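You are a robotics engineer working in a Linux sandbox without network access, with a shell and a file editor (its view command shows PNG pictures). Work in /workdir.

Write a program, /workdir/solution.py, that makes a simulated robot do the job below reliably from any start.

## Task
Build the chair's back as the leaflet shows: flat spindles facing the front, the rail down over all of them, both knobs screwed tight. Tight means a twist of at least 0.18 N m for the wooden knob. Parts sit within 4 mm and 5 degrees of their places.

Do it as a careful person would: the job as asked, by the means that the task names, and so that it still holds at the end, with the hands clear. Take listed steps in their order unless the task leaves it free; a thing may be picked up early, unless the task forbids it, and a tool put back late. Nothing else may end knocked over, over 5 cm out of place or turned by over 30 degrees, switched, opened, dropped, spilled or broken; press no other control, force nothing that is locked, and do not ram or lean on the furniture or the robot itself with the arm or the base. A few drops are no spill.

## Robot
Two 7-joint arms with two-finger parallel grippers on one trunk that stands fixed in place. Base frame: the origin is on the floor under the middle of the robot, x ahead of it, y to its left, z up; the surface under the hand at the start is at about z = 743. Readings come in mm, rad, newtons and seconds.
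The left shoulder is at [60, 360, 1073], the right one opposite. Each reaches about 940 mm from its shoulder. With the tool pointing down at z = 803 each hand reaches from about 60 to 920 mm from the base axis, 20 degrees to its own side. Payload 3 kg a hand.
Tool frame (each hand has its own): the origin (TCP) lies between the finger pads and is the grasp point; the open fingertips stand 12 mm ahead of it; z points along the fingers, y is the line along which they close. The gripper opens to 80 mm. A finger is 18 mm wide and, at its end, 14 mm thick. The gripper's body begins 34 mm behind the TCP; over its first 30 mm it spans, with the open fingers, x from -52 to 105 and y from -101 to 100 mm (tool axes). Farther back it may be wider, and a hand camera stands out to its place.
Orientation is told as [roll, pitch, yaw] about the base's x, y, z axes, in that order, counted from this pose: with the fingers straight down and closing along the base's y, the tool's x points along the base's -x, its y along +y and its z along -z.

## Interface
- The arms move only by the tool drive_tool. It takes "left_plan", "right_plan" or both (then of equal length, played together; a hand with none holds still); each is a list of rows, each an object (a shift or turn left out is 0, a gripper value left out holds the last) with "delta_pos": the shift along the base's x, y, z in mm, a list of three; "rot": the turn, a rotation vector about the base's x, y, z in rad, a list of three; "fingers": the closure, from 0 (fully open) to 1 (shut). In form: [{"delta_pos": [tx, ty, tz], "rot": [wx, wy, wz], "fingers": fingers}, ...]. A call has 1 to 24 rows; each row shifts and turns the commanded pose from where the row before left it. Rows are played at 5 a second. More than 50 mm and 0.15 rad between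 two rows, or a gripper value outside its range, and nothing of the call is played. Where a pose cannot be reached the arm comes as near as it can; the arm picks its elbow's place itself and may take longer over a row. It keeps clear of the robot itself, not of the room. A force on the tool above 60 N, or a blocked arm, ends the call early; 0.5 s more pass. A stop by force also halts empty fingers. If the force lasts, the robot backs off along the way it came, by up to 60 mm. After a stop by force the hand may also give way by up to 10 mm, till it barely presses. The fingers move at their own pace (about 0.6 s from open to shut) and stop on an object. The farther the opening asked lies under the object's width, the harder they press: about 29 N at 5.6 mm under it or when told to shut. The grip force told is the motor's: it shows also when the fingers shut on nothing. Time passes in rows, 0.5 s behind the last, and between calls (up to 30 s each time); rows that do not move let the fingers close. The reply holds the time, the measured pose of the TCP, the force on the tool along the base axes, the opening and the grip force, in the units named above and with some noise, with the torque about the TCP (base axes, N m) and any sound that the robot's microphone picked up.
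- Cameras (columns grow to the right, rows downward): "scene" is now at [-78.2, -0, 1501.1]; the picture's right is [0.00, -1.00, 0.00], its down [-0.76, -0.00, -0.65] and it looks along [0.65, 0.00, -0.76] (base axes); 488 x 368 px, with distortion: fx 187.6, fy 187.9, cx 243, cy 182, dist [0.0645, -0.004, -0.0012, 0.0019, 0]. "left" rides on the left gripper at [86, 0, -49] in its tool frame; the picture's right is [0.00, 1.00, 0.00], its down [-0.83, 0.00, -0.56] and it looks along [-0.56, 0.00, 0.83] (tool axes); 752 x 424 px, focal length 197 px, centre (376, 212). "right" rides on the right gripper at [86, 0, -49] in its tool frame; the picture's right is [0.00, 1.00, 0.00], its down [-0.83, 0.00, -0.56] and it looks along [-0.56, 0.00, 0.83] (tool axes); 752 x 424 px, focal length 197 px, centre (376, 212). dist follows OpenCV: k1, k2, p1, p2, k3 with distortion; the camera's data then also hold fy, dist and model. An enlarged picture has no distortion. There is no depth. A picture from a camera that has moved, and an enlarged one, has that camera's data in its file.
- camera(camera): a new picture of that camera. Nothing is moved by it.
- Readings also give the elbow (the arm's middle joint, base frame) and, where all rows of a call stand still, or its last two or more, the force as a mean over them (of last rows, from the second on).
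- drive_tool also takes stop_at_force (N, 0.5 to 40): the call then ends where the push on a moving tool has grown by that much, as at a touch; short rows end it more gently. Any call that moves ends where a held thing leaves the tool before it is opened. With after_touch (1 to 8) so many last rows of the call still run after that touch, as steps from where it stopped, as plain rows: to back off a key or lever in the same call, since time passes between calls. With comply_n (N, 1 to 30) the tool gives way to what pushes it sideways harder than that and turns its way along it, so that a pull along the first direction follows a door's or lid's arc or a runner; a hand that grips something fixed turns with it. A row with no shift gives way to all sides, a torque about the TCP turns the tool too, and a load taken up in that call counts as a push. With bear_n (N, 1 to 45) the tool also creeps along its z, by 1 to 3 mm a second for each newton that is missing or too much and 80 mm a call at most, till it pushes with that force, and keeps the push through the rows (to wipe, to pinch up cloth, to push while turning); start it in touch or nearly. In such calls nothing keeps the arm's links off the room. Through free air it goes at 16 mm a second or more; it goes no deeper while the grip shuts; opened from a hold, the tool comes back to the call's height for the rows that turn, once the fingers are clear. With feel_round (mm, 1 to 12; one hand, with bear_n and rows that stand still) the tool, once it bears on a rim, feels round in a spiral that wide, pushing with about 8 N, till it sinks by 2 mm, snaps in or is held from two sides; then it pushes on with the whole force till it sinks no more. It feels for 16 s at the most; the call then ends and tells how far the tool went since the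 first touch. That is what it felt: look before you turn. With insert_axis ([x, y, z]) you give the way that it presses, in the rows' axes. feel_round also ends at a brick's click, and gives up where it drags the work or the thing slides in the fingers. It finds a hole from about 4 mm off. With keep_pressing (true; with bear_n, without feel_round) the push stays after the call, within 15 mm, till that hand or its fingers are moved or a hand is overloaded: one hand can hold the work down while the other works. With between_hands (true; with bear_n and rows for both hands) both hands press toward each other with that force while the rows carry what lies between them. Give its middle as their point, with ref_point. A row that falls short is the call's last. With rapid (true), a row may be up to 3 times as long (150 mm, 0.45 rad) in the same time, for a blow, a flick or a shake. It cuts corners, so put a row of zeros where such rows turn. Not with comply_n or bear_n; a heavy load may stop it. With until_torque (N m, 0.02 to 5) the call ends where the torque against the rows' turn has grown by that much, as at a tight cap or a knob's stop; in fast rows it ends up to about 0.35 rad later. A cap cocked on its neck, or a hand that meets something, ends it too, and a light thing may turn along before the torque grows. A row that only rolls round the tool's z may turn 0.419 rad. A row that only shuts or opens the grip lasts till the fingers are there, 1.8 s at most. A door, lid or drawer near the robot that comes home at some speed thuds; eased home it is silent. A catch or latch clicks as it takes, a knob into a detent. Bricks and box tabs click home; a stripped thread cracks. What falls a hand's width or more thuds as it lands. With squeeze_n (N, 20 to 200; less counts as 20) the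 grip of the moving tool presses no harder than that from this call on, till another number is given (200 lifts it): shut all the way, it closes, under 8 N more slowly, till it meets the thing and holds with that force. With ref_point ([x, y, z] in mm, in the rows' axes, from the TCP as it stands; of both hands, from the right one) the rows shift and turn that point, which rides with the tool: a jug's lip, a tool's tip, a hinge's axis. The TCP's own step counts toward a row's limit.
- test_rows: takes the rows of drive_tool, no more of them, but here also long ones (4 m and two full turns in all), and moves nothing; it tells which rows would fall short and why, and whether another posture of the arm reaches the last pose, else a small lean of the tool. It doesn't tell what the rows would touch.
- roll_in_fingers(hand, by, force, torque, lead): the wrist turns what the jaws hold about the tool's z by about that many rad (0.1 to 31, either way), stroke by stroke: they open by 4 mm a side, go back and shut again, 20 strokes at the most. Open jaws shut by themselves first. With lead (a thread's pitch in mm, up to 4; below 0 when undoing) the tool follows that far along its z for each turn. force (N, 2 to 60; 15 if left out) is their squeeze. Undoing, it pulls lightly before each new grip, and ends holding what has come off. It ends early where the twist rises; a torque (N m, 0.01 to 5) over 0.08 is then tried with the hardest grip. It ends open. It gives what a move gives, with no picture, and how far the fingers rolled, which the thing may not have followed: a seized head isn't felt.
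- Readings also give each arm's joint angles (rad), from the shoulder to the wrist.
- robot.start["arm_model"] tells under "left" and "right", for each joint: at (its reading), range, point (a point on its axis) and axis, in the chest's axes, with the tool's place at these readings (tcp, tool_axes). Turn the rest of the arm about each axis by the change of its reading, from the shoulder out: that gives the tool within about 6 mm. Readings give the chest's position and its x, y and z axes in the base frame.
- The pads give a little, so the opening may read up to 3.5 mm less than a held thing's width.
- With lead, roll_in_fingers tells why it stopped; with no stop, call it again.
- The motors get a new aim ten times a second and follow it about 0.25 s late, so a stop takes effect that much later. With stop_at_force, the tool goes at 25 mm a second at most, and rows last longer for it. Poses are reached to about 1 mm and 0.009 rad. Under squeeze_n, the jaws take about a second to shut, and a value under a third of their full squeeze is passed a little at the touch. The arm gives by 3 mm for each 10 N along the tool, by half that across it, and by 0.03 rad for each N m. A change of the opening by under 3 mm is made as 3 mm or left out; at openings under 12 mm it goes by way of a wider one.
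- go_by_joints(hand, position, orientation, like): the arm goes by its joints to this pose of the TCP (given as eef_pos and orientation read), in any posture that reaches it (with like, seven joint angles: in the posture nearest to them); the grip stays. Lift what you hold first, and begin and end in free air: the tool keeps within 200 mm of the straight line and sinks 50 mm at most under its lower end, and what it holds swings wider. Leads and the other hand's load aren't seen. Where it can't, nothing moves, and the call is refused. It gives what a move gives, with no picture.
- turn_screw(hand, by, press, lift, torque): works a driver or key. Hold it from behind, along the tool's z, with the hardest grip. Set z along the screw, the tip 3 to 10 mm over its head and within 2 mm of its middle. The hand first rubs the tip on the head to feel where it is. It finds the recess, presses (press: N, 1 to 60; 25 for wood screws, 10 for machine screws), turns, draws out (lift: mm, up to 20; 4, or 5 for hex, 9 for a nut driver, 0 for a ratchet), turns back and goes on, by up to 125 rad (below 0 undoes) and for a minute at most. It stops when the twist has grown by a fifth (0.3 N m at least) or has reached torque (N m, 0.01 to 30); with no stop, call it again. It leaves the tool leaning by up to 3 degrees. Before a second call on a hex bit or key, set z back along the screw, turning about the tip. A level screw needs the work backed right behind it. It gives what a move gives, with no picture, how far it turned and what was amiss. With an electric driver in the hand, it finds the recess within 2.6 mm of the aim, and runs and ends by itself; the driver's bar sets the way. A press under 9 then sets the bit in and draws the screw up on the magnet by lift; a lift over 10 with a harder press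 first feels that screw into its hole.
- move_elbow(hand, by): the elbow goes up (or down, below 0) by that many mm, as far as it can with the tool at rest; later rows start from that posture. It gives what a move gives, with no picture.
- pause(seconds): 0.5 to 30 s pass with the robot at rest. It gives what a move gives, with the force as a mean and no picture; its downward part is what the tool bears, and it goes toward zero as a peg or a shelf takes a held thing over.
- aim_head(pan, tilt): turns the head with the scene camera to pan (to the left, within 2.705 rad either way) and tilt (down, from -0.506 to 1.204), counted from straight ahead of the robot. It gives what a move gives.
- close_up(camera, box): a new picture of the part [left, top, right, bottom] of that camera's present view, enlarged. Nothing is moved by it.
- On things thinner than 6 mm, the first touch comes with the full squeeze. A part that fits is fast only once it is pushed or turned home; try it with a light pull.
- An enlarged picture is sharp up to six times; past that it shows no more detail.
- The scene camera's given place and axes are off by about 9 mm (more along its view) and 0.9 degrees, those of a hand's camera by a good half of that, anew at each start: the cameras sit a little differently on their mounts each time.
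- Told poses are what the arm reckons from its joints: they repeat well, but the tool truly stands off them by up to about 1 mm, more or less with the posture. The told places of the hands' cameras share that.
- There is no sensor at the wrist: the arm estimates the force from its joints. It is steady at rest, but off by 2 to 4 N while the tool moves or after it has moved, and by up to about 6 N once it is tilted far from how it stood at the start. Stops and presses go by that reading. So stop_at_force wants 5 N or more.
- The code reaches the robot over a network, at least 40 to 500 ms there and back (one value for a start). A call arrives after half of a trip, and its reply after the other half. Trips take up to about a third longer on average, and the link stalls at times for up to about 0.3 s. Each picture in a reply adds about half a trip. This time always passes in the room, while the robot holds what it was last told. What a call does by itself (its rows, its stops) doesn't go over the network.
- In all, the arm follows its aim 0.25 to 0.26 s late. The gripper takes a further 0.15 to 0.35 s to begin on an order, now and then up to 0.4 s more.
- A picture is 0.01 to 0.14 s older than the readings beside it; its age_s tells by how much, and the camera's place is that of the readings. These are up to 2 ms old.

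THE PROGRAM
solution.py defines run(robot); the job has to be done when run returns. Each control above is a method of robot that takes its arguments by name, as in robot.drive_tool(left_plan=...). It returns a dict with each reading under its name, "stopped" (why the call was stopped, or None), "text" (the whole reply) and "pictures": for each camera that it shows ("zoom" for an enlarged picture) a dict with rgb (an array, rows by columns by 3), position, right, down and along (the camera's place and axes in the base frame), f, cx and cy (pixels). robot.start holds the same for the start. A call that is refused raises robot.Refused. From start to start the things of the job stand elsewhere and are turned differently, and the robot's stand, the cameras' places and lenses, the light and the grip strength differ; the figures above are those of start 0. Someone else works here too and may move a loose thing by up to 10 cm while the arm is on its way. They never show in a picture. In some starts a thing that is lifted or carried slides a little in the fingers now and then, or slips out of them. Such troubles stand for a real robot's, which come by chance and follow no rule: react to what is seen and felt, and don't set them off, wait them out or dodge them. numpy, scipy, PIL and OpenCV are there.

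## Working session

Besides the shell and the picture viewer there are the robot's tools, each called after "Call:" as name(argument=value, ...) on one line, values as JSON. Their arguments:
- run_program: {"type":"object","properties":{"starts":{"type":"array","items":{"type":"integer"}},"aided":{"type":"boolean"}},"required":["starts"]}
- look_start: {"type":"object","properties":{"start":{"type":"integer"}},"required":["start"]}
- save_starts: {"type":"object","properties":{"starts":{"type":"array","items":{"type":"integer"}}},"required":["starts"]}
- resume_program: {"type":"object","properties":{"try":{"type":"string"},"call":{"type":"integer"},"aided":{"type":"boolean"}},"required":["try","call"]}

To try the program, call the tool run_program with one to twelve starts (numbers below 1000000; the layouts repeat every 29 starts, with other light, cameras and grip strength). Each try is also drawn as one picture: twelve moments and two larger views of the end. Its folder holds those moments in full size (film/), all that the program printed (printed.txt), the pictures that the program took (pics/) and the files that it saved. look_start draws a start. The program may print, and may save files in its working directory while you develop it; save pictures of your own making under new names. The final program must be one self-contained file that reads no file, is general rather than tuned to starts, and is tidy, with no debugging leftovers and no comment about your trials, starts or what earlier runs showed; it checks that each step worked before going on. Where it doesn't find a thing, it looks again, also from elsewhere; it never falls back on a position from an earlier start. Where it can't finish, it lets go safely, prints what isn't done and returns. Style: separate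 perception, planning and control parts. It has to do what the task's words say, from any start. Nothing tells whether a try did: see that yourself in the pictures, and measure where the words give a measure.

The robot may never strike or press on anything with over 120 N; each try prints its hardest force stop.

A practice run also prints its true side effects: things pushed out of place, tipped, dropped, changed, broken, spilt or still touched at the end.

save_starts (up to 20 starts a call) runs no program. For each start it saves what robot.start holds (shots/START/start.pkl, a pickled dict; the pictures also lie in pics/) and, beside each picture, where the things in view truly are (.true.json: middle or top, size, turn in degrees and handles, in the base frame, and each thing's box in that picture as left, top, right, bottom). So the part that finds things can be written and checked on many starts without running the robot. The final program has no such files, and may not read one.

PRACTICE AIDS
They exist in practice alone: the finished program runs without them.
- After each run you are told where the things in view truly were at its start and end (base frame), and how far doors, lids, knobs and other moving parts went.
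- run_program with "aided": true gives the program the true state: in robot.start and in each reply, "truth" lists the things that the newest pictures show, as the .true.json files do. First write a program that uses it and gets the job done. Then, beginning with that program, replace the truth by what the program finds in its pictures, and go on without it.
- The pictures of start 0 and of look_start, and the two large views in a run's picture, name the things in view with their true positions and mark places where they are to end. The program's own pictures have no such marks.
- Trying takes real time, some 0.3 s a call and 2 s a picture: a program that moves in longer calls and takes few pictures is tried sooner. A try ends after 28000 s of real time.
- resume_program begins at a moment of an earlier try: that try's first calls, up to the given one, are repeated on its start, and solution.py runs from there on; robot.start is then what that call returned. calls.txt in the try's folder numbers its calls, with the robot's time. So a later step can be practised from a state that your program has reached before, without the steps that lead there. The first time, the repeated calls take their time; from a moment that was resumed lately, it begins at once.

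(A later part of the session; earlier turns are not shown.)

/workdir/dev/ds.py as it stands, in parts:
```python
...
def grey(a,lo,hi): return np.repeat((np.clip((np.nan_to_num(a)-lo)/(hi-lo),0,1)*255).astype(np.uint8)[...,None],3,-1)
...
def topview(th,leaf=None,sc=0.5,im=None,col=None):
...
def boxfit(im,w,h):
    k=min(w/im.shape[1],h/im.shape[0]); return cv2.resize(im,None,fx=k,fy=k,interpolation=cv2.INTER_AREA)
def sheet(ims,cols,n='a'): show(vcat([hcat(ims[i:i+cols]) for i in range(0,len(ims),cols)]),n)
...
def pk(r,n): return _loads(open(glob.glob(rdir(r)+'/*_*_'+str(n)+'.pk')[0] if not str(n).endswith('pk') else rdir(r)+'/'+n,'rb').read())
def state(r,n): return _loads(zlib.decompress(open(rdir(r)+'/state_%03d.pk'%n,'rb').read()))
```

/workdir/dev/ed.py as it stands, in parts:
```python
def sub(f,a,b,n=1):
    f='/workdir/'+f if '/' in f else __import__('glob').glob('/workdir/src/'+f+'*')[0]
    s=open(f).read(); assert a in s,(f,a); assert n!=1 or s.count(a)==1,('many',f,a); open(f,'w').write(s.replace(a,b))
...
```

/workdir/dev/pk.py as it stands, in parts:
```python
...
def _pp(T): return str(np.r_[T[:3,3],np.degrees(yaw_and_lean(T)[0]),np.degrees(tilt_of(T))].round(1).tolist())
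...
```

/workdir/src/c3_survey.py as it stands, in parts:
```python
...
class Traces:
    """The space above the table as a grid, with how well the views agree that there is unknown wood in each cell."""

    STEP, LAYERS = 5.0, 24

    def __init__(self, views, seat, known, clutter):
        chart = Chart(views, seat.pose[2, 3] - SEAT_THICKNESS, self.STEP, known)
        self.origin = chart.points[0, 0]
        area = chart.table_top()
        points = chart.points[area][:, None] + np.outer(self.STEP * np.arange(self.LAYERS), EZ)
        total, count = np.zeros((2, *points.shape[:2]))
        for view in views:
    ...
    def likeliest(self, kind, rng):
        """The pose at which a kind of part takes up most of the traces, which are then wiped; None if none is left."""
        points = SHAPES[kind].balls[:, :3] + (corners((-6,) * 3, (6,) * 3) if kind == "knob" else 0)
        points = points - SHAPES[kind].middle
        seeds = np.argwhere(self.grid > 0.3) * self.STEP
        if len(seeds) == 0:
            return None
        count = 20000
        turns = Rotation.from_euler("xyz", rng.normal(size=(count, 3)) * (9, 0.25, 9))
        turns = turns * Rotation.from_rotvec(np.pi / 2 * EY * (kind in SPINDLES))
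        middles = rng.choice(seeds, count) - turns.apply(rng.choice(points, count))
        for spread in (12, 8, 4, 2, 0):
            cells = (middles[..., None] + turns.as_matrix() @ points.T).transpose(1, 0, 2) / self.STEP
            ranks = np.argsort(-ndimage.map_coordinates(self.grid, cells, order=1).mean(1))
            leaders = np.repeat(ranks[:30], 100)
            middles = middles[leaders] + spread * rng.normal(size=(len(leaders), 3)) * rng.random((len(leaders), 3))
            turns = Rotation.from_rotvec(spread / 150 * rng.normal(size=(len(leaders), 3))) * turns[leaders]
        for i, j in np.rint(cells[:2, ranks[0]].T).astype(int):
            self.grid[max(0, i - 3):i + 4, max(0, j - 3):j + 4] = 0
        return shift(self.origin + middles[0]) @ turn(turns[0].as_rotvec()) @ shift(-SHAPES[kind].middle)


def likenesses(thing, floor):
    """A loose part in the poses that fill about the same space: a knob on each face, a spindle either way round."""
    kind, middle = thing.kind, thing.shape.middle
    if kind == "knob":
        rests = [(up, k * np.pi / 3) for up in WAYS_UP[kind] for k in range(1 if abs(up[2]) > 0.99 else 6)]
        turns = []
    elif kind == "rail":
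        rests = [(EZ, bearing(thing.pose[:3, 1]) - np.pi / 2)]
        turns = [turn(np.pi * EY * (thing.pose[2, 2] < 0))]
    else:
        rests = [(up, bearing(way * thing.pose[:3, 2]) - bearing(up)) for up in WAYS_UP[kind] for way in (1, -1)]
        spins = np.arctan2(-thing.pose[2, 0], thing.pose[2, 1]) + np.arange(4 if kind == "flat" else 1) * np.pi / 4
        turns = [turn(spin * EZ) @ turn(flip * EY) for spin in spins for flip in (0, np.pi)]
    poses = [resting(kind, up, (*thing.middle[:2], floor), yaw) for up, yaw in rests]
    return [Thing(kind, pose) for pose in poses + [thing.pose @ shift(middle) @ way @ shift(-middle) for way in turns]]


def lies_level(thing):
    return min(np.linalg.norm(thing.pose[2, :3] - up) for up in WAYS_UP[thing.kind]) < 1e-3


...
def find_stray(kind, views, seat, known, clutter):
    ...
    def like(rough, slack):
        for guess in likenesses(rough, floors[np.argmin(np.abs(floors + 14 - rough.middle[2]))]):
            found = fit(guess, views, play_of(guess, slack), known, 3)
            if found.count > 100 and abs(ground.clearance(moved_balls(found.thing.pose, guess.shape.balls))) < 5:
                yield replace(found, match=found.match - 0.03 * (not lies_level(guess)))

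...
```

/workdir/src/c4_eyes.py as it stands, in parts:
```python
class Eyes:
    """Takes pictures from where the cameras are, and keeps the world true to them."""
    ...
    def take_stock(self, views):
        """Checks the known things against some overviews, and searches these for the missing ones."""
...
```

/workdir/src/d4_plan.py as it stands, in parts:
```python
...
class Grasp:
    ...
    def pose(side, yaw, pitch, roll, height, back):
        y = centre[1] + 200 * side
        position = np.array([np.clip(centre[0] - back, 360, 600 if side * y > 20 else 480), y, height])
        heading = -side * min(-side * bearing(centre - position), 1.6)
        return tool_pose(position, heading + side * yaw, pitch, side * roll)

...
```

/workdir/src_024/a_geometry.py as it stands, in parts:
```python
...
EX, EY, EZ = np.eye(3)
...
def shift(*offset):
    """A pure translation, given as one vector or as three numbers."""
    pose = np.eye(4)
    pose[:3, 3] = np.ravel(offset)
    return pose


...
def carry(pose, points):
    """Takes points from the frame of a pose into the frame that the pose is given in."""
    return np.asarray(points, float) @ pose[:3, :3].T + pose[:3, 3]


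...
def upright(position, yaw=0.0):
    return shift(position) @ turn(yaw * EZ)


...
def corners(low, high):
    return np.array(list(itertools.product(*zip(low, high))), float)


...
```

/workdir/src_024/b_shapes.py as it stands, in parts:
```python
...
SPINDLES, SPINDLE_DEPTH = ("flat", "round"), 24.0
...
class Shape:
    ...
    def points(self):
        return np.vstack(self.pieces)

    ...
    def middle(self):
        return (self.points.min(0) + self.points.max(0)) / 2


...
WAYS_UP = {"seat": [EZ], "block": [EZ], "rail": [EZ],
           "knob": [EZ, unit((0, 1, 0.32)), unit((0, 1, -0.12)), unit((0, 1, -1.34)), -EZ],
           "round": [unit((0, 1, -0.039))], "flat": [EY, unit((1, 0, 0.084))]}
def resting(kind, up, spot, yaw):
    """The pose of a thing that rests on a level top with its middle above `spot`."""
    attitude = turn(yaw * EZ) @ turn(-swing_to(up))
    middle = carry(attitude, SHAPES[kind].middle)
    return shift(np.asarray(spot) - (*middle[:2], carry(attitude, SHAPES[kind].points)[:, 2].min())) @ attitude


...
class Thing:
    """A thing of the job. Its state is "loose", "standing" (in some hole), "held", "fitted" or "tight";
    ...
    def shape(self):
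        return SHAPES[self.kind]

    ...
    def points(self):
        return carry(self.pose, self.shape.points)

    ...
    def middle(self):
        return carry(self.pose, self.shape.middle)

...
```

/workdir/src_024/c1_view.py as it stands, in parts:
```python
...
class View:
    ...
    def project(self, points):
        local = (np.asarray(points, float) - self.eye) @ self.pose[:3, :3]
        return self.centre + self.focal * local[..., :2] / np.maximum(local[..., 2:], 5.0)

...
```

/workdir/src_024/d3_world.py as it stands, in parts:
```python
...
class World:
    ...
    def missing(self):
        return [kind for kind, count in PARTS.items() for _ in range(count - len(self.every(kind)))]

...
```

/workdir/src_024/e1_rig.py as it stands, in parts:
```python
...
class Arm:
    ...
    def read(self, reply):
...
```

```bash
cd /workdir && cat src/c2_fit.py; cat dev/ed.py dev/tr.sh dev/lg.sh dev/par.sh
```

```text
@dataclass
class Outline:
    """Points where a thing's edge should show in a view, with the edge's normals in the picture."""
    view: View
    points: np.ndarray
    normals: np.ndarray

    def edges(self, reach, count):
        """Offsets along the normals (pixels), and how clearly an edge of the right slant shows there (0 to 1)."""
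        step = (np.zeros(len(self.points)) + reach)[:, None] / count
        offsets = step * np.arange(-count, count + 1)
        normals, width = self.normals[:, None], np.maximum(0.6 * step, 1.0)[..., None]
        line = self.view.project(self.points)[:, None] + offsets[..., None] * normals
        a, b, c, d = (read_at(self.view.tones, line + width * (out * normals + along * normals[..., ::-1] * (1, -1)))
                      for out in (1, -1) for along in (1, -1))
        contrast = np.maximum(np.linalg.norm(a + b - c - d, axis=-1) - 0.8 * np.linalg.norm(a - b + c - d, axis=-1), 0)
        return offsets, contrast / (contrast + 0.2) * self.view.contains(line)

    def nearest_edges(self, reach):
        """The offset and the clarity of the likeliest edge within `reach` pixels of each point."""
        offsets, clarity = self.edges(reach, 20)
        best = np.argmax(clarity * np.exp(-np.linspace(-1, 1, 41) ** 2)
                         * (clarity >= ndimage.maximum_filter1d(clarity, 5, mode="constant", cval=1.0)), 1)
        rows = np.arange(len(best))
        near = np.clip(best[:, None] + np.arange(-3, 4), 0, 40)
        weight = np.maximum(clarity[rows[:, None], near] - 0.85 * clarity[rows, best][:, None], 1e-6)
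        return (offsets[rows[:, None], near] * weight).sum(1) / weight.sum(1), clarity[rows, best] * (best > 0)

    def tolerance(self):
        """How many pixels a found edge may be off a well fitted outline."""
        return 0.7 + 0.3 * self.view.focal / self.view.depth(self.points)

    def rates(self, motions):
        """How far each point goes along its normal under each of some small motions."""
        pixels = self.view.project(self.points)
        return np.stack([((self.view.project(carry(motion, self.points)) - pixels) * self.normals).sum(1)
                         for motion in motions], 1)


def along_hull(view, solid, spacing):
    """Evenly spaced points on the border of a convex solid's picture, with their outward normals."""
    order = cv2.convexHull(view.project(solid).astype(np.float32), returnPoints=False).ravel()
    loop = solid[np.r_[order, order[0]]]
    sides, depths = np.diff(view.project(loop), axis=0), view.depth(loop)
    marks = np.r_[0, np.cumsum(np.linalg.norm(sides, axis=1) * np.sqrt(depths[1:] * depths[:-1]) / view.focal)]
    at = np.arange(spacing / 2, marks[-1], spacing)
    side = np.searchsorted(marks, at) - 1
    share = ((at - marks[side]) / np.diff(marks)[side])[:, None]
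    return loop[side] * (1 - share) + loop[side + 1] * share, unit(sides[side, ::-1] * (1, -1))


def outline_of(thing, view, others=()):
    """The visible silhouette and hole mouths of a thing; None if next to nothing of it is in view."""
    parts = []
    for body in thing.shape.bodies:
        pieces = [carry(thing.pose, piece) for piece in body]
        borders = [along_hull(view, piece, thing.shape.grain * max(1, np.ptp(piece, axis=0).max() / 180))
                   for piece in pieces if view.depth(piece).min() > 8]
        if borders:
            points, normals = map(np.vstack, zip(*borders))
            outside = read_at(view.cover(pieces), (view.project(points) + 1.8 * normals)[None])[0] == 0
            parts.append((points[outside], normals[outside]))
    for centre, radius in thing.shape.mouths:
        mouth = carry(thing.pose, centre + ring(radius))
        if view.depth(mouth).min() > 8 and unit(view.eye - mouth[0]) @ thing.pose[:3, 2] > 0.25:
            parts.append(along_hull(view, mouth, 1.3))
    if not parts:
        return None
    points, normals = map(np.vstack, zip(*parts))
    seen = view.sees(points, [part for other in others if other is not thing for part in other.boxes()])
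    return Outline(view, points[seen], normals[seen]) if seen.sum() >= 8 else None


@dataclass
class Play:
    """How far a pose may be off: typical shifts along, and turns about, the axes of a frame."""
    frame: np.ndarray
    shifts: tuple
    turns: tuple

    def motion(self, amounts):
        return self.frame @ shift(amounts[:3] * self.shifts) @ turn(amounts[3:] * self.turns) @ inverse(self.frame)

    def rates(self, outlines, amounts):
        back = inverse(self.motion(amounts))
        motions = [self.motion(amounts + 0.01 * one) @ back for one in np.eye(6)]
        return 100 * np.vstack([outline.rates(motions) for outline in outlines])


@dataclass
class Fit:
    """A fitted thing, the share of its outline that the pictures bear out, and how many points that is."""
    thing: Thing
    match: float = 0.0
    count: int = 0


def importance(rates):
    """Weights, summing to one, that favour the few points which alone tell of some motion, such as a rod's ends."""
    leverage = (rates @ np.linalg.inv(rates.T @ rates + 20 * np.eye(6)) * rates).sum(1)
    weights = 1 + np.minimum(leverage / (leverage.mean() + 1e-9), 6)
    return weights / weights.sum()


def best_guess(outlines, rates, amounts, spread, rng):
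    """Tries many changes of the amounts, ever more finely; gives the one that puts most points on edges."""
    steps = 40
    reach = 2.4 * spread * np.linalg.norm(rates, axis=1) + 4
    parts = np.split(reach, np.cumsum([len(outline.points) for outline in outlines])[:-1])
    clarity = np.vstack([outline.edges(part, steps)[1] for outline, part in zip(outlines, parts)])
    tolerance = np.concatenate([outline.tolerance() for outline in outlines])
    some = np.searchsorted(np.cumsum(importance(rates / tolerance[:, None])), np.arange(0.5, 250) / 250)
    clarity = np.pad(clarity[some], ((0, 0), (1, 1))).astype(np.float32)
    slopes = (rates * steps / reach[:, None])[some].T.astype(np.float32)
    starts = np.arange(len(some)) * clarity.shape[1]
    leaders = np.zeros((1, 6))
    for width, blur, keep in ((1.0, 3.0, 60), (0.35, 2.0, 30), (0.16, 1.2, 12), (0.08, 0.8, 4), (0.04, 0.7, 1)):
        tries = np.vstack([leaders, leaders[rng.integers(len(leaders), size=600)]
                           + spread * width * rng.normal(size=(600, 6))])
        soft = ndimage.gaussian_filter1d(ndimage.maximum_filter1d(clarity, 2 * int(blur) + 1), blur, mode="constant")
        bins = np.clip(tries.astype(np.float32) @ slopes + (steps + 1.5), 0, 2 * steps + 2).astype(np.intp)
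        score = soft.take(bins + starts).mean(1) - 0.003 * ((amounts + tries) ** 2).sum(1)
        leaders = tries[np.argsort(-score)[:keep]]
    return leaders[0]


def settle(thing, views, play, others, amounts, rng):
    """One search from the given amounts of play: coarse guesses first, then robust least squares."""
    free = np.r_[play.shifts, play.turns] > 0
    amounts = amounts * free
    for spread in (1.0, 0.3, 0, 0, 0, 0, 0):
        moved = replace(thing, pose=play.motion(amounts) @ thing.pose)
        outlines = [outline for outline in (outline_of(moved, view, others) for view in views) if outline]
        if not outlines:
            return Fit(thing)
        rates = play.rates(outlines, amounts)
        tolerance = np.concatenate([outline.tolerance() for outline in outlines])
        if spread > 0:
            if spread * np.percentile(np.linalg.norm(rates, axis=1) / tolerance, 90) > 1:
                amounts = amounts + free * best_guess(outlines, rates, amounts, spread, rng)
            continue
        found = [outline.nearest_edges(3.5 * outline.tolerance()) for outline in outlines]
        offsets, clarity = map(np.concatenate, zip(*found))
        offsets, rates, change = offsets / tolerance, rates / tolerance[:, None], np.zeros(6)
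        for _ in range(6):
            weight = clarity / (1 + (offsets - rates @ change) ** 2) ** 2
            change = np.linalg.solve((rates.T * weight) @ rates + np.eye(6), (rates.T * weight) @ offsets - amounts)
        amounts = amounts + change
        if np.abs(rates @ change).max() < 0.2:
            break
    borne_out = np.clip(clarity / 0.15 - 1, 0, 1) / (1 + ((offsets - rates @ change) / 1.3) ** 4)
    match = float(borne_out @ importance(rates)) * len(rates) / (len(rates) + 8)
    return Fit(replace(thing, pose=play.motion(amounts) @ thing.pose), match, len(rates))


def fit(thing, views, play, others=(), tries=4):
    """Moves a thing within its play until its outline lies on the edges in the views."""
    rng = np.random.default_rng(0)
    others = [other for other in others if other is not thing]
    starts = [np.zeros(6)] + [sign * start for start in rng.uniform(0.5, 1.0, (tries, 6)) * rng.choice([-1, 1], (tries, 6))
                              for sign in (1, -1)]
    return best(settle(thing, views, play, others, start, rng) for start in starts[:tries])


def best(fits):
    return max(fits, key=lambda one: one.match)


class Sighting:
    """The edges that bear out a fit in one view: points of the thing, and the lines they were seen on."""

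    def __init__(self, view, fitted):
        self.view = view
        outline = outline_of(fitted.thing, view)
        tolerance = outline.tolerance()
        offsets, clarity = outline.nearest_edges(3.5 * tolerance)
        good = (clarity > 0.25) & (np.abs(offsets) < 1.5 * tolerance)
        self.points = carry(inverse(fitted.thing.pose), outline.points[good])
        self.pixels = (view.project(outline.points) + offsets[:, None] * outline.normals)[good]
        self.normals = (outline.normals / tolerance[:, None])[good]

    def misses(self, pose):
        return ((self.view.project(carry(pose, self.points)) - self.pixels) * self.normals).sum(1)


def calibrate(seat, sightings):
    """Finds the cameras' mounts from sightings of the seat.

    Corrects the seat's pose and the views; gives the mounts and the error that is left."""
    cameras = sorted({sighting.view.camera for sighting in sightings})
    spreads = np.r_[30, 30, 30, 0.2, np.tile([6, 6, 6, 0.015, 0.015, 0.015], len(cameras))]
    first_guess = seat.pose

    def adopt(amounts):
        values = amounts * spreads
        mounts = {camera: shift(own[:3]) @ turn(own[3:]) for camera, own in zip(cameras, values[4:].reshape(-1, 6))}
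        for view in (sighting.view for sighting in sightings):
            view.pose = view.told @ mounts[view.camera]
        seat.pose = first_guess @ upright(values[:3], values[3])
        return mounts

    def misses(amounts):
        adopt(amounts)
        return np.concatenate([sighting.misses(seat.pose) for sighting in sightings] + [amounts])

    rough = least_squares(misses, np.zeros(len(spreads)), ftol=1e-3)
    final = least_squares(misses, rough.x, loss="soft_l1", ftol=1e-5)
    return adopt(final.x), float(np.sqrt(np.mean(final.fun ** 2)))


def sub(f,a,b,n=1):
    f='/workdir/'+f if '/' in f else __import__('glob').glob('/workdir/src/'+f+'*')[0]
    s=open(f).read(); assert a in s,(f,a); assert n!=1 or s.count(a)==1,('many',f,a); open(f,'w').write(s.replace(a,b))
def between(f,a,b,new):
    f=__import__('glob').glob('/workdir/src/'+f+'*')[0]; s=open(f).read(); i=s.index(a); j=s.index(b,i) if b else len(s)
    open(f,'w').write(s[:i]+new+s[j:])
#!/bin/bash
# the story of the troubles
awk -v a=${2:-0} -v b=${3:-9999} '$1<a||$1>b{next} /FORCED|TROUBLE|DRAG|go failed|force on the tool (was|exce)|CLEAR/{print} /TAKE/&&/loose/{print} / stock /{s=$1" "$6$7" "$(NF-1); getline; gsub(/(se|bl|kn|ra)\[[^]]*\] ?/,""); $1="";$2=""; if(s!~/\[\]/||$0~/\[/) print s,$0}' /workdir/runs/$1/log.txt | sed -E 's/ +/ /g; s/, /,/g; s/[a-z]+_[0-9]+_([0-9]+).pk/#\1/; s/^([0-9]+) [0-9]+s/\1/; s/ None None//; s/TROUBLE/!/; s/ spindle//' | cut -c1-130 | awk '{k=$0; sub(/^[0-9]+/,"",k); gsub(/#[0-9]+/,"",k); if(!(k in s)) print; s[k]=1}'
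#!/bin/bash
# lg.sh run from to [grep -v pattern]
d=$(ls -d /workdir/runs/$1 /workdir/runs/*_start$1 2>/dev/null | tail -1)
awk -v a=${2:-0} -v b=${3:-9999} '$1>=a && $1<=b' $d/log.txt | grep -Ev "${4:-zzz}" | sed -E 's/(left|right) joints allow[^]]*]//; s/ +/ /g; s/, /,/g; s/[a-z]+_[0-9]+_([0-9]+).pk/#\1/; s/^([0-9]+) [0-9]+s/\1/' | cut -c1-190
#!/bin/bash
# par.sh script firstargs -- runs on even/odd layouts
export OMP_NUM_THREADS=1 OPENBLAS_NUM_THREADS=1
timeout 560 python3 "$@" $(seq 0 2 28) > /tmp/a.txt 2>&1 & timeout 560 python3 "$@" $(seq 1 2 28) > /tmp/b.txt 2>&1; wait; cat /tmp/a.txt /tmp/b.txt | sort -n -s
```

```bash
cd /workdir && cp -r src src_026 && for r in 026_start10 026_start27 026_start18 025_start3; do echo == $r; ls runs/$r/state_* | sed 's/.*state_//; s/.pk//' | tr '\n' ' '; echo; dev/tr.sh $r | tail -12; done; cat dev/pk.py; cat dev/f2.py
```

```text
== 026_start10
000 023 044 054 058 081 090 099 106 112 121 129 152 177 202 227 252 
55 FORCED DROP flat 18 29 [608,-132,1005,9,0,-12]
58 go failed right [480,-32,1072,90,0,-36] at [481,-31,1072,90,0,-36] [0.44,-0.16,0.11,2.35,0.84,0.77,-1.59]
58 ! the flat has slipped out of the right hand
81 []sel #4 fl[533.8,-134.7,756.2,137.0,85.4]
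107 FORCED DROP flat 7 9 [666,-105,979,-2,0,0]
121 DRAG right [424,-34,958,90,0,0] [30. 30. 0.]
152 []sel #18 fl[533.1,-125.5,756.9,116.4,89.9]
152 ! there is no way to move the flat
177 []sel #19 fl[533.2,-125.6,757.0,96.8,90.2]
202 []sel #20 fl[533.1,-125.7,757.0,93.7,90.2]
227 []sel #21 fl[533.3,-125.7,756.9,93.8,90.2]
252 []sel #22 fl[533.4,-125.6,757.2,92.9,90.2]
== 026_start27
000 023 044 053 059 068 075 079 120 129 138 179 222 232 244 259 269 278 285 289 330 340 343 366 371 378 387 410 435 460 485 
286 FORCED DROP round 1 4 [477,-370,972,22,0,0]
289 go failed right [471,-265,972,14,0,0] at [470,-264,972,15,0,0] [0.03,-0.23,0.2,2.61,0.06,0.77,-0.08]
289 ! the round has slipped out of the right hand
312 ['round']sel #39 
341 FORCED DROP round 8 8 [647,-286,971,44,0,0]
343 go failed right [647,-285,971,44,0,0] at [647,-286,971,44,0,0] [0.1,0.24,0.03,2.02,-0.01,0.88,-0.64]
366 []sel #44 ro[456.4,-294.0,755.1,66.3,92.2]
387 ! there is no way to move the round
410 []sel #51 ro[456.5,-294.2,755.2,66.4,92.2]
435 []sel #52 ro[456.5,-294.4,755.5,66.3,92.2]
460 []sel #53 ro[456.6,-294.2,755.3,66.3,92.2]
485 []sel #54 ro[456.6,-294.4,755.0,66.4,92.2]
== 026_start18
000 023 044 054 058 080 090 102 114 123 127 149 160 171 187 197 206 213 222 229 233 274 284 293 300 309 316 320 360 364 387 397 398 423 433 444 457 460 468 491 502 525 536 559 570 593 604 627 638 661 672 695 701 724 749 774 799 
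593 TAKE left round loose [568,-181,795,-145,0,44] at 20 w 12.1
627 []sel #70 ro[569.1,-200.2,793.0,166.9,92.2]
627 DRAG right [624,-245,956,30,0,0] [43. 0. 0.]
661 []sel #72 ro[604.7,-211.3,792.3,171.9,92.2]
661 DRAG right [665,-247,956,30,0,0] [ 0. 43. 0.]
695 []sel #74 ro[599.6,-187.1,793.6,176.9,92.2]
695 TAKE left round loose [601,-167,795,-133,0,44] at 20 w 12.1
701 ! there is no way to move the round
724 []sel #76 ro[602.6,-171.4,794.0,178.5,92.2]
749 []sel #77 ro[602.8,-171.0,794.0,178.5,92.2]
774 []sel #78 ro[602.6,-170.9,794.6,178.5,92.2]
799 []sel #79 ro[602.6,-171.1,794.7,178.4,92.2]
== 025_start3
000 025 046 056 069 080 090 100 107 116 123 132 139 148 160 169 176 185 188 191 194 201 205 228 233 236 239 262 267 270 273 296 301 304 307 330 335 338 341 364 369 372 375 
46 []sel #2 fl[790.4,-333.7,750.1,-176.3,90.0]
46 TAKE right flat loose [787,-286,756,94,0,0] at 48 w 11.6
194 TAKE left rail loose [481,309,767,-2,0,0] at 23 w 26.0
202 FORCED DROP rail 7 8 [465,203,1012,4,0,0]
205 go failed left [459,166,1034,6,0,0] at [460,166,1036,6,0,0] [0.5,-0.27,-0.04,2.46,-0.02,0.94,0.57]
205 ! the top rail has slipped out of the left hand
239 ! there is no way to move the top rail
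import pickle,io,time,sys,base64,zlib,traceback
class _P(pickle.Pickler):
    def persistent_id(s,o):
        if isinstance(o,type) and globals().get(o.__name__) is o and o.__module__==Thing.__module__: return o.__name__
        if isinstance(o,View): return ('view',o.camera,o.told,o.pose,o.focal,o.centre,cv2.imencode('.jpg',np.clip(o.rgb,0,255).astype(np.uint8),[1,97,cv2.IMWRITE_JPEG_SAMPLING_FACTOR,cv2.IMWRITE_JPEG_SAMPLING_FACTOR_444])[1].tobytes(),o.blinds)
class _U(pickle.Unpickler):
    def persistent_load(s,p):
        if isinstance(p,str): return globals()[p]
        v=View(p[1],p[2],p[4],p[5],cv2.imdecode(np.frombuffer(p[6],np.uint8),1),blinds=p[7]); v.pose=p[3]; return v
def _dumps(o):
    b=io.BytesIO(); _P(b).dump(o); return b.getvalue()
def _loads(b): return _U(io.BytesIO(b)).load()
def _pp(T): return str(np.r_[T[:3,3],np.degrees(yaw_and_lean(T)[0]),np.degrees(tilt_of(T))].round(1).tolist())
def _tp(T): y,l=yaw_and_lean(T@FINGERS_DOWN); return str(np.r_[T[:3,3],np.degrees([y,l[0],l[1]])].round().astype(int).tolist())
def _dd(A,B): D=inverse(A)@B; return str(np.r_[D[:3,3],np.degrees(rotvec_of(D))].round(1).tolist())
exec(open('/workdir/dev/ds.py').read())
import os; sys.path.insert(0,'dev'); from lay import things
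def world_of(i,flip=0):
    th,leaf=true_things(things(i)); w=World(); w.things=th; w.seat=w.every('seat')[0]; w.clutter=[]; w.seat_home=w.seat.middle; w.table_top=corners((230,-700,0),(1150,800,0))
    if leaf:
        F,h,_=leaf; w.clutter=[(F@shift(0,0,hh/2-h[2]),np.array([h[0]-d,h[1]-d,hh/2]),0) for d,hh in ((0,70),(25,150),(55,280))]
    sp=[t for t in th if t.state=='standing']
    if not w.every('block'):
        r=w.every('round'); th.append(Thing('block',upright(r[3].pose[:3,3]+25*EZ,bearing(r[3].middle-r[0].middle))))
    b=w.every('block')[0]
    for t in sp: t.base=b; t.place=int(round(carry(inverse(b.pose),t.middle)[0]/48))+3
    for t in w.every('flat','loose'):
        t.pose=resting('flat',WAYS_UP['flat'][i%29==24],(*t.middle[:2],w.table),0); t.pose=resting('flat',WAYS_UP['flat'][i%29==24],(*t.middle[:2],w.table),np.radians([x for x in things(i) if x['tilt']>20][0]['yaw'])-np.pi/2*(i%29!=24)+flip*np.pi-bearing(t.pose[:3,2]))
    return w
C={}
_f=Router.is_free
def is_free(self,*a):
    r=_f(self,*a); C['free' if r else 'blk']=C.get('free' if r else 'blk',0)+1; C['R']=self; return r
Router.is_free=is_free
_g=Kinematics.follow
def follow(self,*a):
    r=_g(self,*a); C['fol']=C.get('fol',0)+(r is not None); return r
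Kinematics.follow=follow
def desc(T): y,l=yaw_and_lean(T@FINGERS_DOWN); return str(np.r_[T[:3,3],np.degrees([y,*l])].round().astype(int))
def move(pl,arm,goal,op,log):
    C.clear(); p=pl.route(arm,goal,op)
    if p is None:
        R=C.pop('R',None)
        if os.environ.get('V'): log.append('\n   '+str((arm.name,bool(arm.held),dict(C),desc(arm.aim),desc(goal),str(arm.joints),R and str(np.r_[R.hand_clearance(arm.aim),R.hand_clearance(goal)])))+'\n')
    if p is None: log.append('NOROUTE'); arm.joints=(pl.router(arm,op,None).postures(goal) or [arm.joints])[0]
    else: arm.joints=arm.kinematics.follow(p,arm.joints)[-1]
    arm.aim=arm.pose=goal
    if arm.elbow_lean>0.3:
        arm.opening=op; r=pl.pilot(arm,op).righting(goal,arm.joints); N[0]+=1
        if not r: log.append('NORIGHT%.1f'%arm.joints[2])
        else:
            rise=r[0][2,3]-goal[2,3]
            q=arm.kinematics.follow(path_through(r[0],[],goal),r[1])
            if rise or arm.elbow_lean>1 or abs(r[1][2])>0.3: log.append('(%.1f^%d>%.1f)'%(arm.joints[2],rise,q[-1][2] if q else 9))
            if q: arm.joints=q[-1]
N=[0]
def descend(pl,arm,goal,log):
    R=pl.pilot(arm); q=arm.kinematics.follow(path_through(arm.aim,[],goal),arm.joints)
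    if not q: log.append('NODESC')
    elif min(map(R.arm_clearance,q))<15: log.append('CLOSE%.0f'%min(map(R.arm_clearance,q)))
    up=q and arm.kinematics.follow(path_through(goal,[],raised(goal,45)),q[-1])
    if up: arm.joints=up[-1]
IDLE=Hands.IDLE
if __name__=='__main__':
  for i in map(int,sys.argv[2:]):
    w=world_of(i,int(sys.argv[1])); arms={h:Arm(h,start(i)) for h in HANDS}; log=[]; t0=time.time()
    def clear(arm):
        o=arms[OTHER[arm.name]]
        if gap_between(o.aim,IDLE[o.name])[0]>1: move(Planner(w,arms),o,IDLE[o.name],80,log)
    for kind in ('flat','round','rail','knob'):
        n=0
        while w.every(kind,'loose','standing','held'):
            pl=Planner(w,arms); c=w.every(kind,'held') or w.every(kind,'loose','standing'); t=pl.next_transfer(c); n+=1
            if c[0].state!='held' and kind!='knob':
                t1=time.time(); d=pl.making_room(c,t)
                if d:
                    place=int(carry(inverse(w.seat.pose),d.pose[:3,3])[0]>0); w.move(w.seat,w.after_dragging(place,d.offset).seat.pose); log.append('DRAG%d%s%s:%.1f(%ds)'%(place,d.offset[:2].round(),desc(d.pose),d.cost,time.time()-t1)); continue
            if not t or n>16:
                log.append(kind.upper()+'!!'); x=c[0]; g=w.places_for(x)[0]; x.pose,x.state,x.base,x.place=g.pose,g.state,g.base,g.place
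                for a in arms.values(): a.held=None
                continue
            x=t.thing; take=t.grasp.tool_to_take(x); a=t.arm; g=t.target; clear(a)
            if x.state!='held':
                if t.cost>1.5 or x.state=='loose' or g.state!='fitted': log.append('%s%s%s%s>%s%s:%.1f'%(kind[:2],'%d_%d'%(n,inverse(t.grasp.grip)[2,3]) if x.state=='loose' and kind=='flat' else '',t.arm.name[0].upper(),'p%.0f'%(10*tilt_of(take@FINGERS_DOWN)) if tilt_of(take@FINGERS_DOWN)>.1 else '',g.state[0] if g.state!='fitted' else '',g.place if g.place is not None else '',t.cost))
                move(pl,a,raised(take,rise_over(x)),t.grasp.opening,log); descend(pl,a,take,log); a.opening=t.grasp.width; a.held,a.grasp=x,replace(t.grasp,cost=0); a.aim=a.pose=raised(take,45); x.state,x.base,x.place='held',None,None; x.pose=raised(x.pose@t.grasp.swing,45)
            elif g.state=='held':
                b=arms[OTHER[a.name]]; move(pl,a,t.grasp.tool_at(g.pose),t.grasp.width,log); x.pose=g.pose; a.opening=12
                move(pl,b,g.next_hold.tool_at(g.pose@shift(50*EZ)),30,log); b.held,b.grasp=x,replace(g.next_hold,cost=0); a.held=None; b.aim=b.pose=g.next_hold.tool_at(g.pose); a.aim=a.pose=a.aim@shift(-50*EZ)
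                if os.environ.get('V'): log.append('\n meet '+desc(a.aim)+str(a.joints)+desc(b.aim)+str(b.joints)+'\n')
            else:
                move(pl,a,raised(t.grasp.tool_at(g.pose),g.hover),t.grasp.width,log); descend(pl,a,t.grasp.tool_at(g.pose),log); a.opening=t.grasp.opening; a.held=None; a.aim=a.pose=raised(t.grasp.tool_at(g.pose),50)
                if g.state=='standing': log.append('s%d'%g.place)
                x.pose,x.state,x.base,x.place=g.pose,g.state,g.base,g.place
    for k in w.every('knob'):
        r=Planner(w,arms).screwing(k); log.append('sc%s%.1f'%(r.arm.name[0].upper(),r.sweep) if r else 'SCREW!!')
    print(i,'%.0fs'%(time.time()-t0),N,*log,flush=True); N[0]=0
```

```bash
cd /workdir && cat > dev/i1.py <<'EOF'
exec(open('/workdir/dev/ds.py').read())
ims=[]
for r,n in (('026_start10',152),('026_start27',387),('026_start18',536),('025_start3',239)):
    j=state(r,n); w=j.world
    im=topview(w.things,None,0.55)[60:-60,60:-60]; ims.append(im)
    print(r,[(t.kind,t.state,t.place,_pp(t.pose)) for t in w.things if t.state in('loose','held')])
sheet(ims,2)
EOF
python3 dev/i1.py; dev/lg.sh 026_start18 536 572 | head -20
```

```text
026_start10 [('seat', 'loose', None, '[611.5, -70.5, 784.9, 177.0, 0.0]'), ('block', 'loose', None, '[532.0, -212.8, 784.6, 178.7, 0.0]'), ('rail', 'loose', None, '[623.8, 363.1, 750.1, -5.9, 0.0]'), ('knob', 'loose', None, '[629.6, 471.4, 750.4, 0.0, 0.0]'), ('knob', 'loose', None, '[510.4, 454.1, 749.7, 0.0, 0.0]'), ('flat', 'loose', None, '[533.1, -125.5, 756.9, 116.4, 89.9]')]
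026_start27 [('seat', 'loose', None, '[603.1, -289.0, 777.0, 179.3, 0.0]'), ('block', 'loose', None, '[526.3, -410.5, 776.7, 173.8, 0.0]'), ('knob', 'loose', None, '[415.8, 285.0, 743.7, 0.0, 0.0]'), ('knob', 'loose', None, '[617.0, 293.0, 743.7, 0.0, 0.0]'), ('rail', 'loose', None, '[533.0, 201.4, 743.3, -1.6, 0.0]'), ('round', 'loose', None, '[456.4, -294.0, 755.1, 66.3, 92.2]')]
026_start18 [('seat', 'loose', None, '[578.1, -34.9, 781.7, -71.6, 0.0]'), ('block', 'loose', None, '[466.1, -428.6, 782.3, 12.6, 0.0]'), ('knob', 'loose', None, '[433.0, 286.4, 747.1, 0.0, 0.0]'), ('knob', 'loose', None, '[567.1, 298.5, 746.9, 0.0, 0.0]'), ('rail', 'loose', None, '[499.7, 196.0, 746.6, 7.9, 0.0]'), ('round', 'loose', None, '[529.9, -171.9, 792.7, 165.0, 92.2]')]
025_start3 [('seat', 'loose', None, '[459.8, 165.4, 778.5, 6.2, 0.0]'), ('block', 'loose', None, '[475.1, -238.4, 778.5, 6.8, 0.0]'), ('knob', 'loose', None, '[372.1, 407.0, 743.2, 0.0, 0.0]'), ('knob', 'loose', None, '[513.9, 371.2, 743.6, 0.0, 0.0]'), ('rail', 'loose', None, '[466.6, 200.4, 778.4, 4.6, 0.0]')]
536 resync r [-0.8,-3.6,0.1,0.3,-0.3,0.0]
538 J r j3 -0.6>-0.2 z1230 [-0.4,0.8,0.0] 
548 follow True 0.66/1865 [35.9,22.1,0.5,0.0,0.0,-1.0]
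550 J l j3 0.4>-0.1 z1250 [0.6,-0.1,0.1] 
551 J r j3 0.5>0.0 z1250 [0.0,0.0,-0.2] 
559 follow True 0.69/3235 [1.2,-0.4,-0.2,0.0,0.0,-0.2]
559 locate block True 0.83/1845 [0.0,-0.1,0.0,0.0,0.0,-0.0] OV
559 locate knob True 0.83/1139 [-0.1,-0.1,0.1,0.0,0.0,0.0] OV
559 locate knob True 0.88/890 [0.2,-0.0,-0.1,0.0,0.0,0.0] OV
559 locate rail True 0.82/1383 [0.1,0.1,0.2,0.0,0.0,0.0] OV
559 locate round False 0.53/808 [0.0,-0.0,0.0,-0.0,0.0,-0.0] OV
559 stock None missing [] sel bll rof4 rof6 flf5 knl knl ral flf1 flf3 rof2 rol #66 9cpu
559 se[610.4,-63.2,782.1,-72.8,0.0] bl[466.2,-428.6,782.3,12.6,0.0] kn[432.9,286.4,747.2,0.0,0.0] kn[567.3,298.5,746.8,0.0,0.0] ra[499.8,196.1,746.8,8.0,0.0] ro[555.3,-199.4,793.6,162.9,92.2
559 TAKE left round loose None None [561,-180,795,-147,0,44] at 20 w 12.1
561 J r j3 -0.8>-0.2 z1230 [0.4,-0.4,0.3] 
565 locate round True 0.93/167 [-1.3,0.3,1.6,0.0,0.6,-0.0] #67
567 . stop l[563,-178,797,-147,0,45] z796.7 o40.0 F[2,0,3] T0.11 
568 true f613,-64:119.0
568 . l[564,-182,809,-146,1,45] z809.1 o0.0 F[0,-1,24] T0.23 
568 resync l [9.3,2.9,-10.3,-0.7,0.4,-0.5]
```

View /workdir/view/a.png

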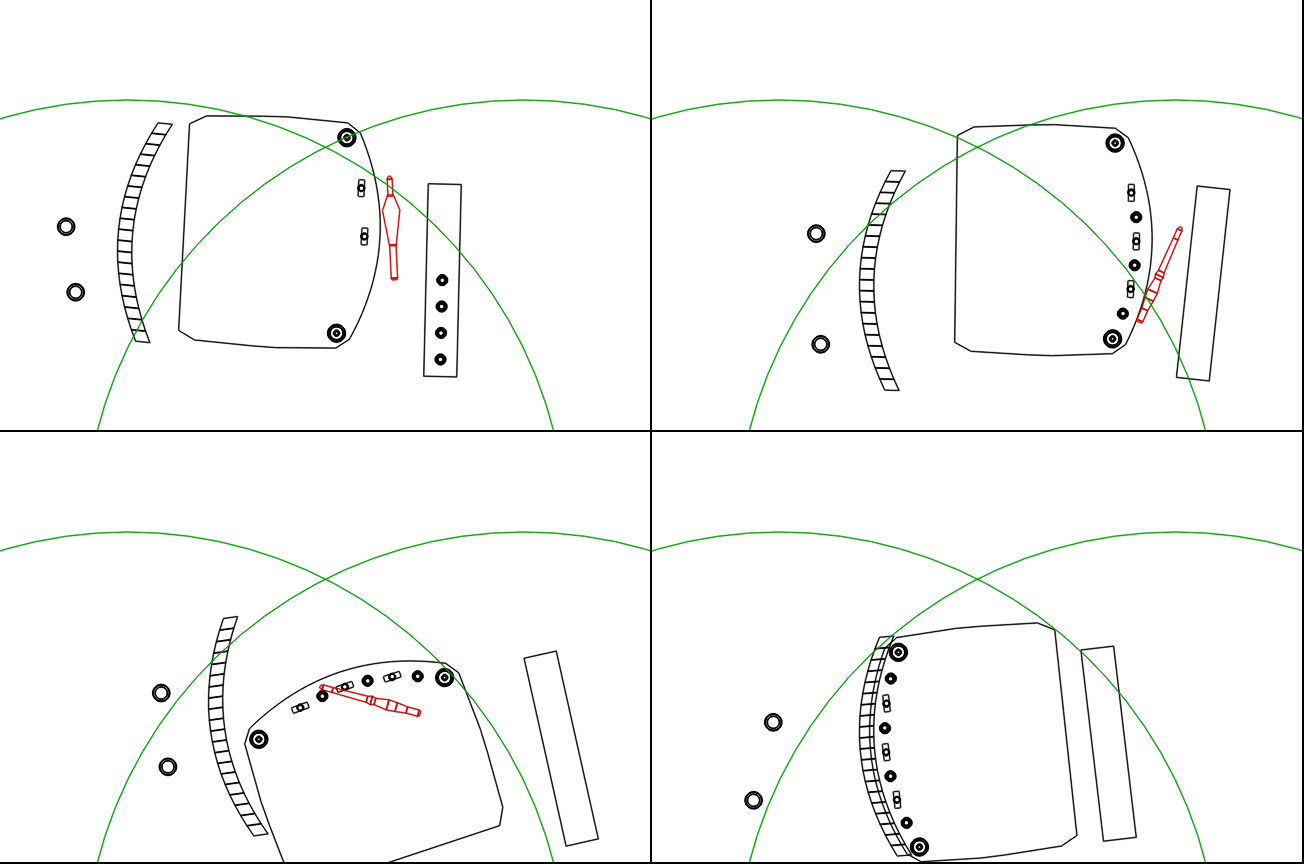

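```bash
cd /workdir && for d in runs/01[2-9]* runs/02*; do [ -f $d/log.txt ] || continue; awk -v d=${d#runs/} '/FORCED/{f=1} /PUT|HANDOVER/{n++} /TROUBLE.*slipped/{ if(!f) s=s" "$5"#"n"@"$2; f=0} END{print d, "carries",n, s}' $d/log.txt; done | awk 'NF>3{print; next} {c++} END{print c" without"}'
```

```text
012_start0 carries 10  flat#9@362s flat#10@474s
015_start0 carries 7  round#7@175s
016_start0 carries 12  flat#1@61s
016_start12 carries 11  flat#2@106s flat#2@132s round#5@216s
016_start4 carries 15  flat#@70s flat#1@103s flat#4@203s flat#12@476s
016_start7 carries 14  flat#4@134s round#8@324s
016_start9 carries 13  round#8@317s
020_start12 carries 13  top#9@345s
020_start2 carries 14  flat#2@128s
020_start6 carries 13  flat#2@165s flat#4@232s
022_start22 carries 13  round#6@253s
022_start28 carries 13  flat#3@160s flat#5@333s
022_start8 carries 13  flat#1@119s
025_start5 carries 19  flat#2@135s
026_start18 carries 15  round#13@693s
026_start7 carries 8  flat#2@355s flat#6@585s
47 without
```

```bash
cd /workdir && cat > /tmp/e.py <<'EOF'
exec(open('/workdir/dev/ed.py').read())
sub('c3','STEP, LAYERS = 5.0, 24','STEP, LAYERS = 5.0, 46')
sub('c3','''        turns = Rotation.from_euler("xyz", rng.normal(size=(count, 3)) * (9, 0.25, 9))
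        turns = turns * Rotation.from_rotvec(np.pi / 2 * EY * (kind in SPINDLES))
''','''        angles = rng.normal(size=(count, 3)) * (9, 0.25, 9)
        if kind in SPINDLES:
            angles[::8, 1], angles[1::8, 1] = -np.pi / 2, 5 * angles[1::8, 1]
        turns = Rotation.from_euler("xyz", angles) * Rotation.from_rotvec(np.pi / 2 * EY * (kind in SPINDLES))
''')
sub('c3','''    poses = [resting(kind, up, (*thing.middle[:2], floor), yaw) for up, yaw in rests]
    return [Thing(kind, pose) for pose in poses + [thing.pose @ shift(middle) @ way @ shift(-middle) for way in turns]]
''','''    poses = [resting(kind, up, (*thing.middle[:2], floor), yaw) for up, yaw in rests]
    return [Thing(kind, pose) for pose in poses + [thing.pose @ shift(middle) @ way @ shift(-middle) for way in turns]]
''')
sub('c3','''    kind, middle = thing.kind, thing.shape.middle
    if kind == "knob":
''','''    kind, middle = thing.kind, thing.shape.middle
    if kind in SPINDLES and abs(thing.pose[2, 2]) > 0.98:
        return [Thing(kind, upright((*thing.middle[:2], floor), k * np.pi / 6), "standing")
                for k in range(6 if kind == "flat" else 1)]
    if kind == "knob":
''')
sub('c3','''floors[np.argmin(np.abs(floors + 14 - rough.middle[2]))]):''','''floors[np.argmin(np.abs(floors - 5 - rough.points[:, 2].min()))]):''')
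sub('c3','''def lies_level(thing):
    return min(np.linalg.norm(thing.pose[2, :3] - up) for up in WAYS_UP[thing.kind]) < 1e-3''','''def lies_level(thing):
    return min(np.linalg.norm(thing.pose[2, :3] - up) for up in WAYS_UP[thing.kind] + [EZ]) < 1e-3''')
EOF
python3 /tmp/e.py
cat > dev/i2.py <<'EOF'
exec(open('/workdir/dev/ds.py').read())
_s=surest
def surest(f,l):
    if l==0.58: L.append(['%.2f'%x.match for x in sorted(f,key=lambda x:-x.match)[:1]])
    return _s(f,l)
for a in sys.argv[1:]:
    r,k=a.split('#'); _,views,w=pk(r,k); L=[]; old=list(w.things); t=time.time()
    Eyes(None,w).take_stock(views)
    print(a,'%.0fs'%(time.time()-t),w.missing(),L,[(x.kind,x.state,_pp(x.pose)) for x in w.things if x not in old],flush=True)
EOF
export OMP_NUM_THREADS=1 OPENBLAS_NUM_THREADS=1
python3 dev/i2.py 026_start18#33 026_start27#12 026_start27#39 026_start21#10 026_start18#4 026_start18#13 026_start18#51 > /tmp/a.txt 2>&1 &
python3 dev/i2.py 026_start3#25 026_start24#5 026_start14#11 026_start7#5 026_start10#4 026_start7#10 > /tmp/b.txt 2>&1; wait; cat /tmp/a.txt /tmp/b.txt
```

```text
026_start18#33 8s [] [['0.79']] [('round', 'standing', '[518.9, -259.9, 782.2, 0.0, 0.3]')]
026_start27#12 17s ['flat'] [['0.38']] []
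026_start27#39 11s ['round'] [['0.39']] []
026_start21#10 12s [] [['0.87']] [('flat', 'standing', '[557.1, -207.9, 745.9, 146.0, 0.1]')]
026_start18#4 17s ['flat'] [['0.48']] []
026_start18#13 17s [] [['0.70']] [('flat', 'loose', '[447.7, -294.0, 753.7, 150.1, 85.2]')]
026_start18#51 10s [] [['0.72']] [('round', 'loose', '[478.4, -163.0, 787.4, 100.5, 83.5]')]
026_start3#25 11s [] [['0.78']] [('round', 'standing', '[417.7, -202.6, 742.9, 0.0, 0.6]')]
026_start24#5 17s ['flat'] [['0.44']] []
026_start14#11 11s [] [['0.87']] [('flat', 'standing', '[636.1, -305.9, 783.3, 103.2, 0.2]')]
026_start7#5 12s [] [['0.90']] [('flat', 'standing', '[677.6, -73.5, 770.1, 98.7, 0.1]')]
026_start10#4 16s [] [['0.86']] [('flat', 'loose', '[533.8, -134.7, 756.3, 137.3, 85.5]')]
026_start7#10 24s [] [['0.84'], ['0.89']] [('flat', 'loose', '[606.0, -300.2, 782.3, 12.3, 103.7]'), ('flat', 'standing', '[677.9, -73.5, 770.0, 98.6, 0.2]')]
```

```bash
cd /workdir && cat > dev/i3.py <<'EOF'
exec(open('/workdir/dev/ds.py').read())
ims=[]
for a in sys.argv[1:]:
    r,k=a.split('#'); _,views,w=pk(r,k); kind=w.missing()[0]
    tr=Traces(views,w.seat,w.things,w.clutter); rng=np.random.default_rng(0); g=tr.grid.copy()
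    print(a,len(views),(g>0.3).sum(),g.max(),[ (lambda p: p is not None and _pp(p))(tr.likeliest(kind,rng)) for _ in range(3)])
    c=carry(w.seat.pose,[0,50,60])
    for v in views[:1]+views[3:5]:
        P=v.project(c+corners((-190,-190,-90),(190,190,110))); lo=np.maximum(P.min(0),0).astype(int); hi=P.max(0).astype(int)
        im=np.clip(v.rgb,0,255).astype(np.uint8)[lo[1]:hi[1],lo[0]:hi[0]]; im=im if v.camera=='scene' else im[::-1,::-1]
        ims.append(boxfit(im,400,280))
    i,j=((c-tr.origin)[:2]/5).astype(int); ims.append(cv2.resize(grey(g.sum(2)[i-50:i+50,j-60:j+60][::-1,::-1],0,10),None,fx=2.5,fy=2.5))
sheet(ims,4)
EOF
python3 dev/i3.py 026_start27#12 026_start27#39 026_start18#4 026_start24#5
```

```text
026_start27#12 5 297368 0.7820351 ['[810.5, -742.6, 780.3, -25.6, 0.9]', '[850.7, -745.1, 759.6, -175.7, 2.0]', '[660.3, -745.1, 764.7, -171.9, 25.7]']
026_start27#39 5 299564 0.7356073 ['[811.4, -740.6, 783.8, 124.0, 4.3]', '[850.8, -745.0, 774.3, -46.8, 5.2]', '[749.2, -745.4, 784.2, -101.6, 6.1]']
026_start18#4 5 8029 0.7356073 ['[833.4, -749.2, 785.5, -3.7, 1.6]', '[787.5, -740.1, 788.2, -67.8, 3.2]', '[636.6, -758.8, 792.7, -176.9, 13.5]']
026_start24#5 5 195218 0.7356073 ['[657.8, -782.6, 773.6, -164.1, 4.4]', '[637.2, -765.0, 775.8, 64.7, 1.1]', '[698.3, -799.9, 752.6, -175.5, 0.5]']
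```

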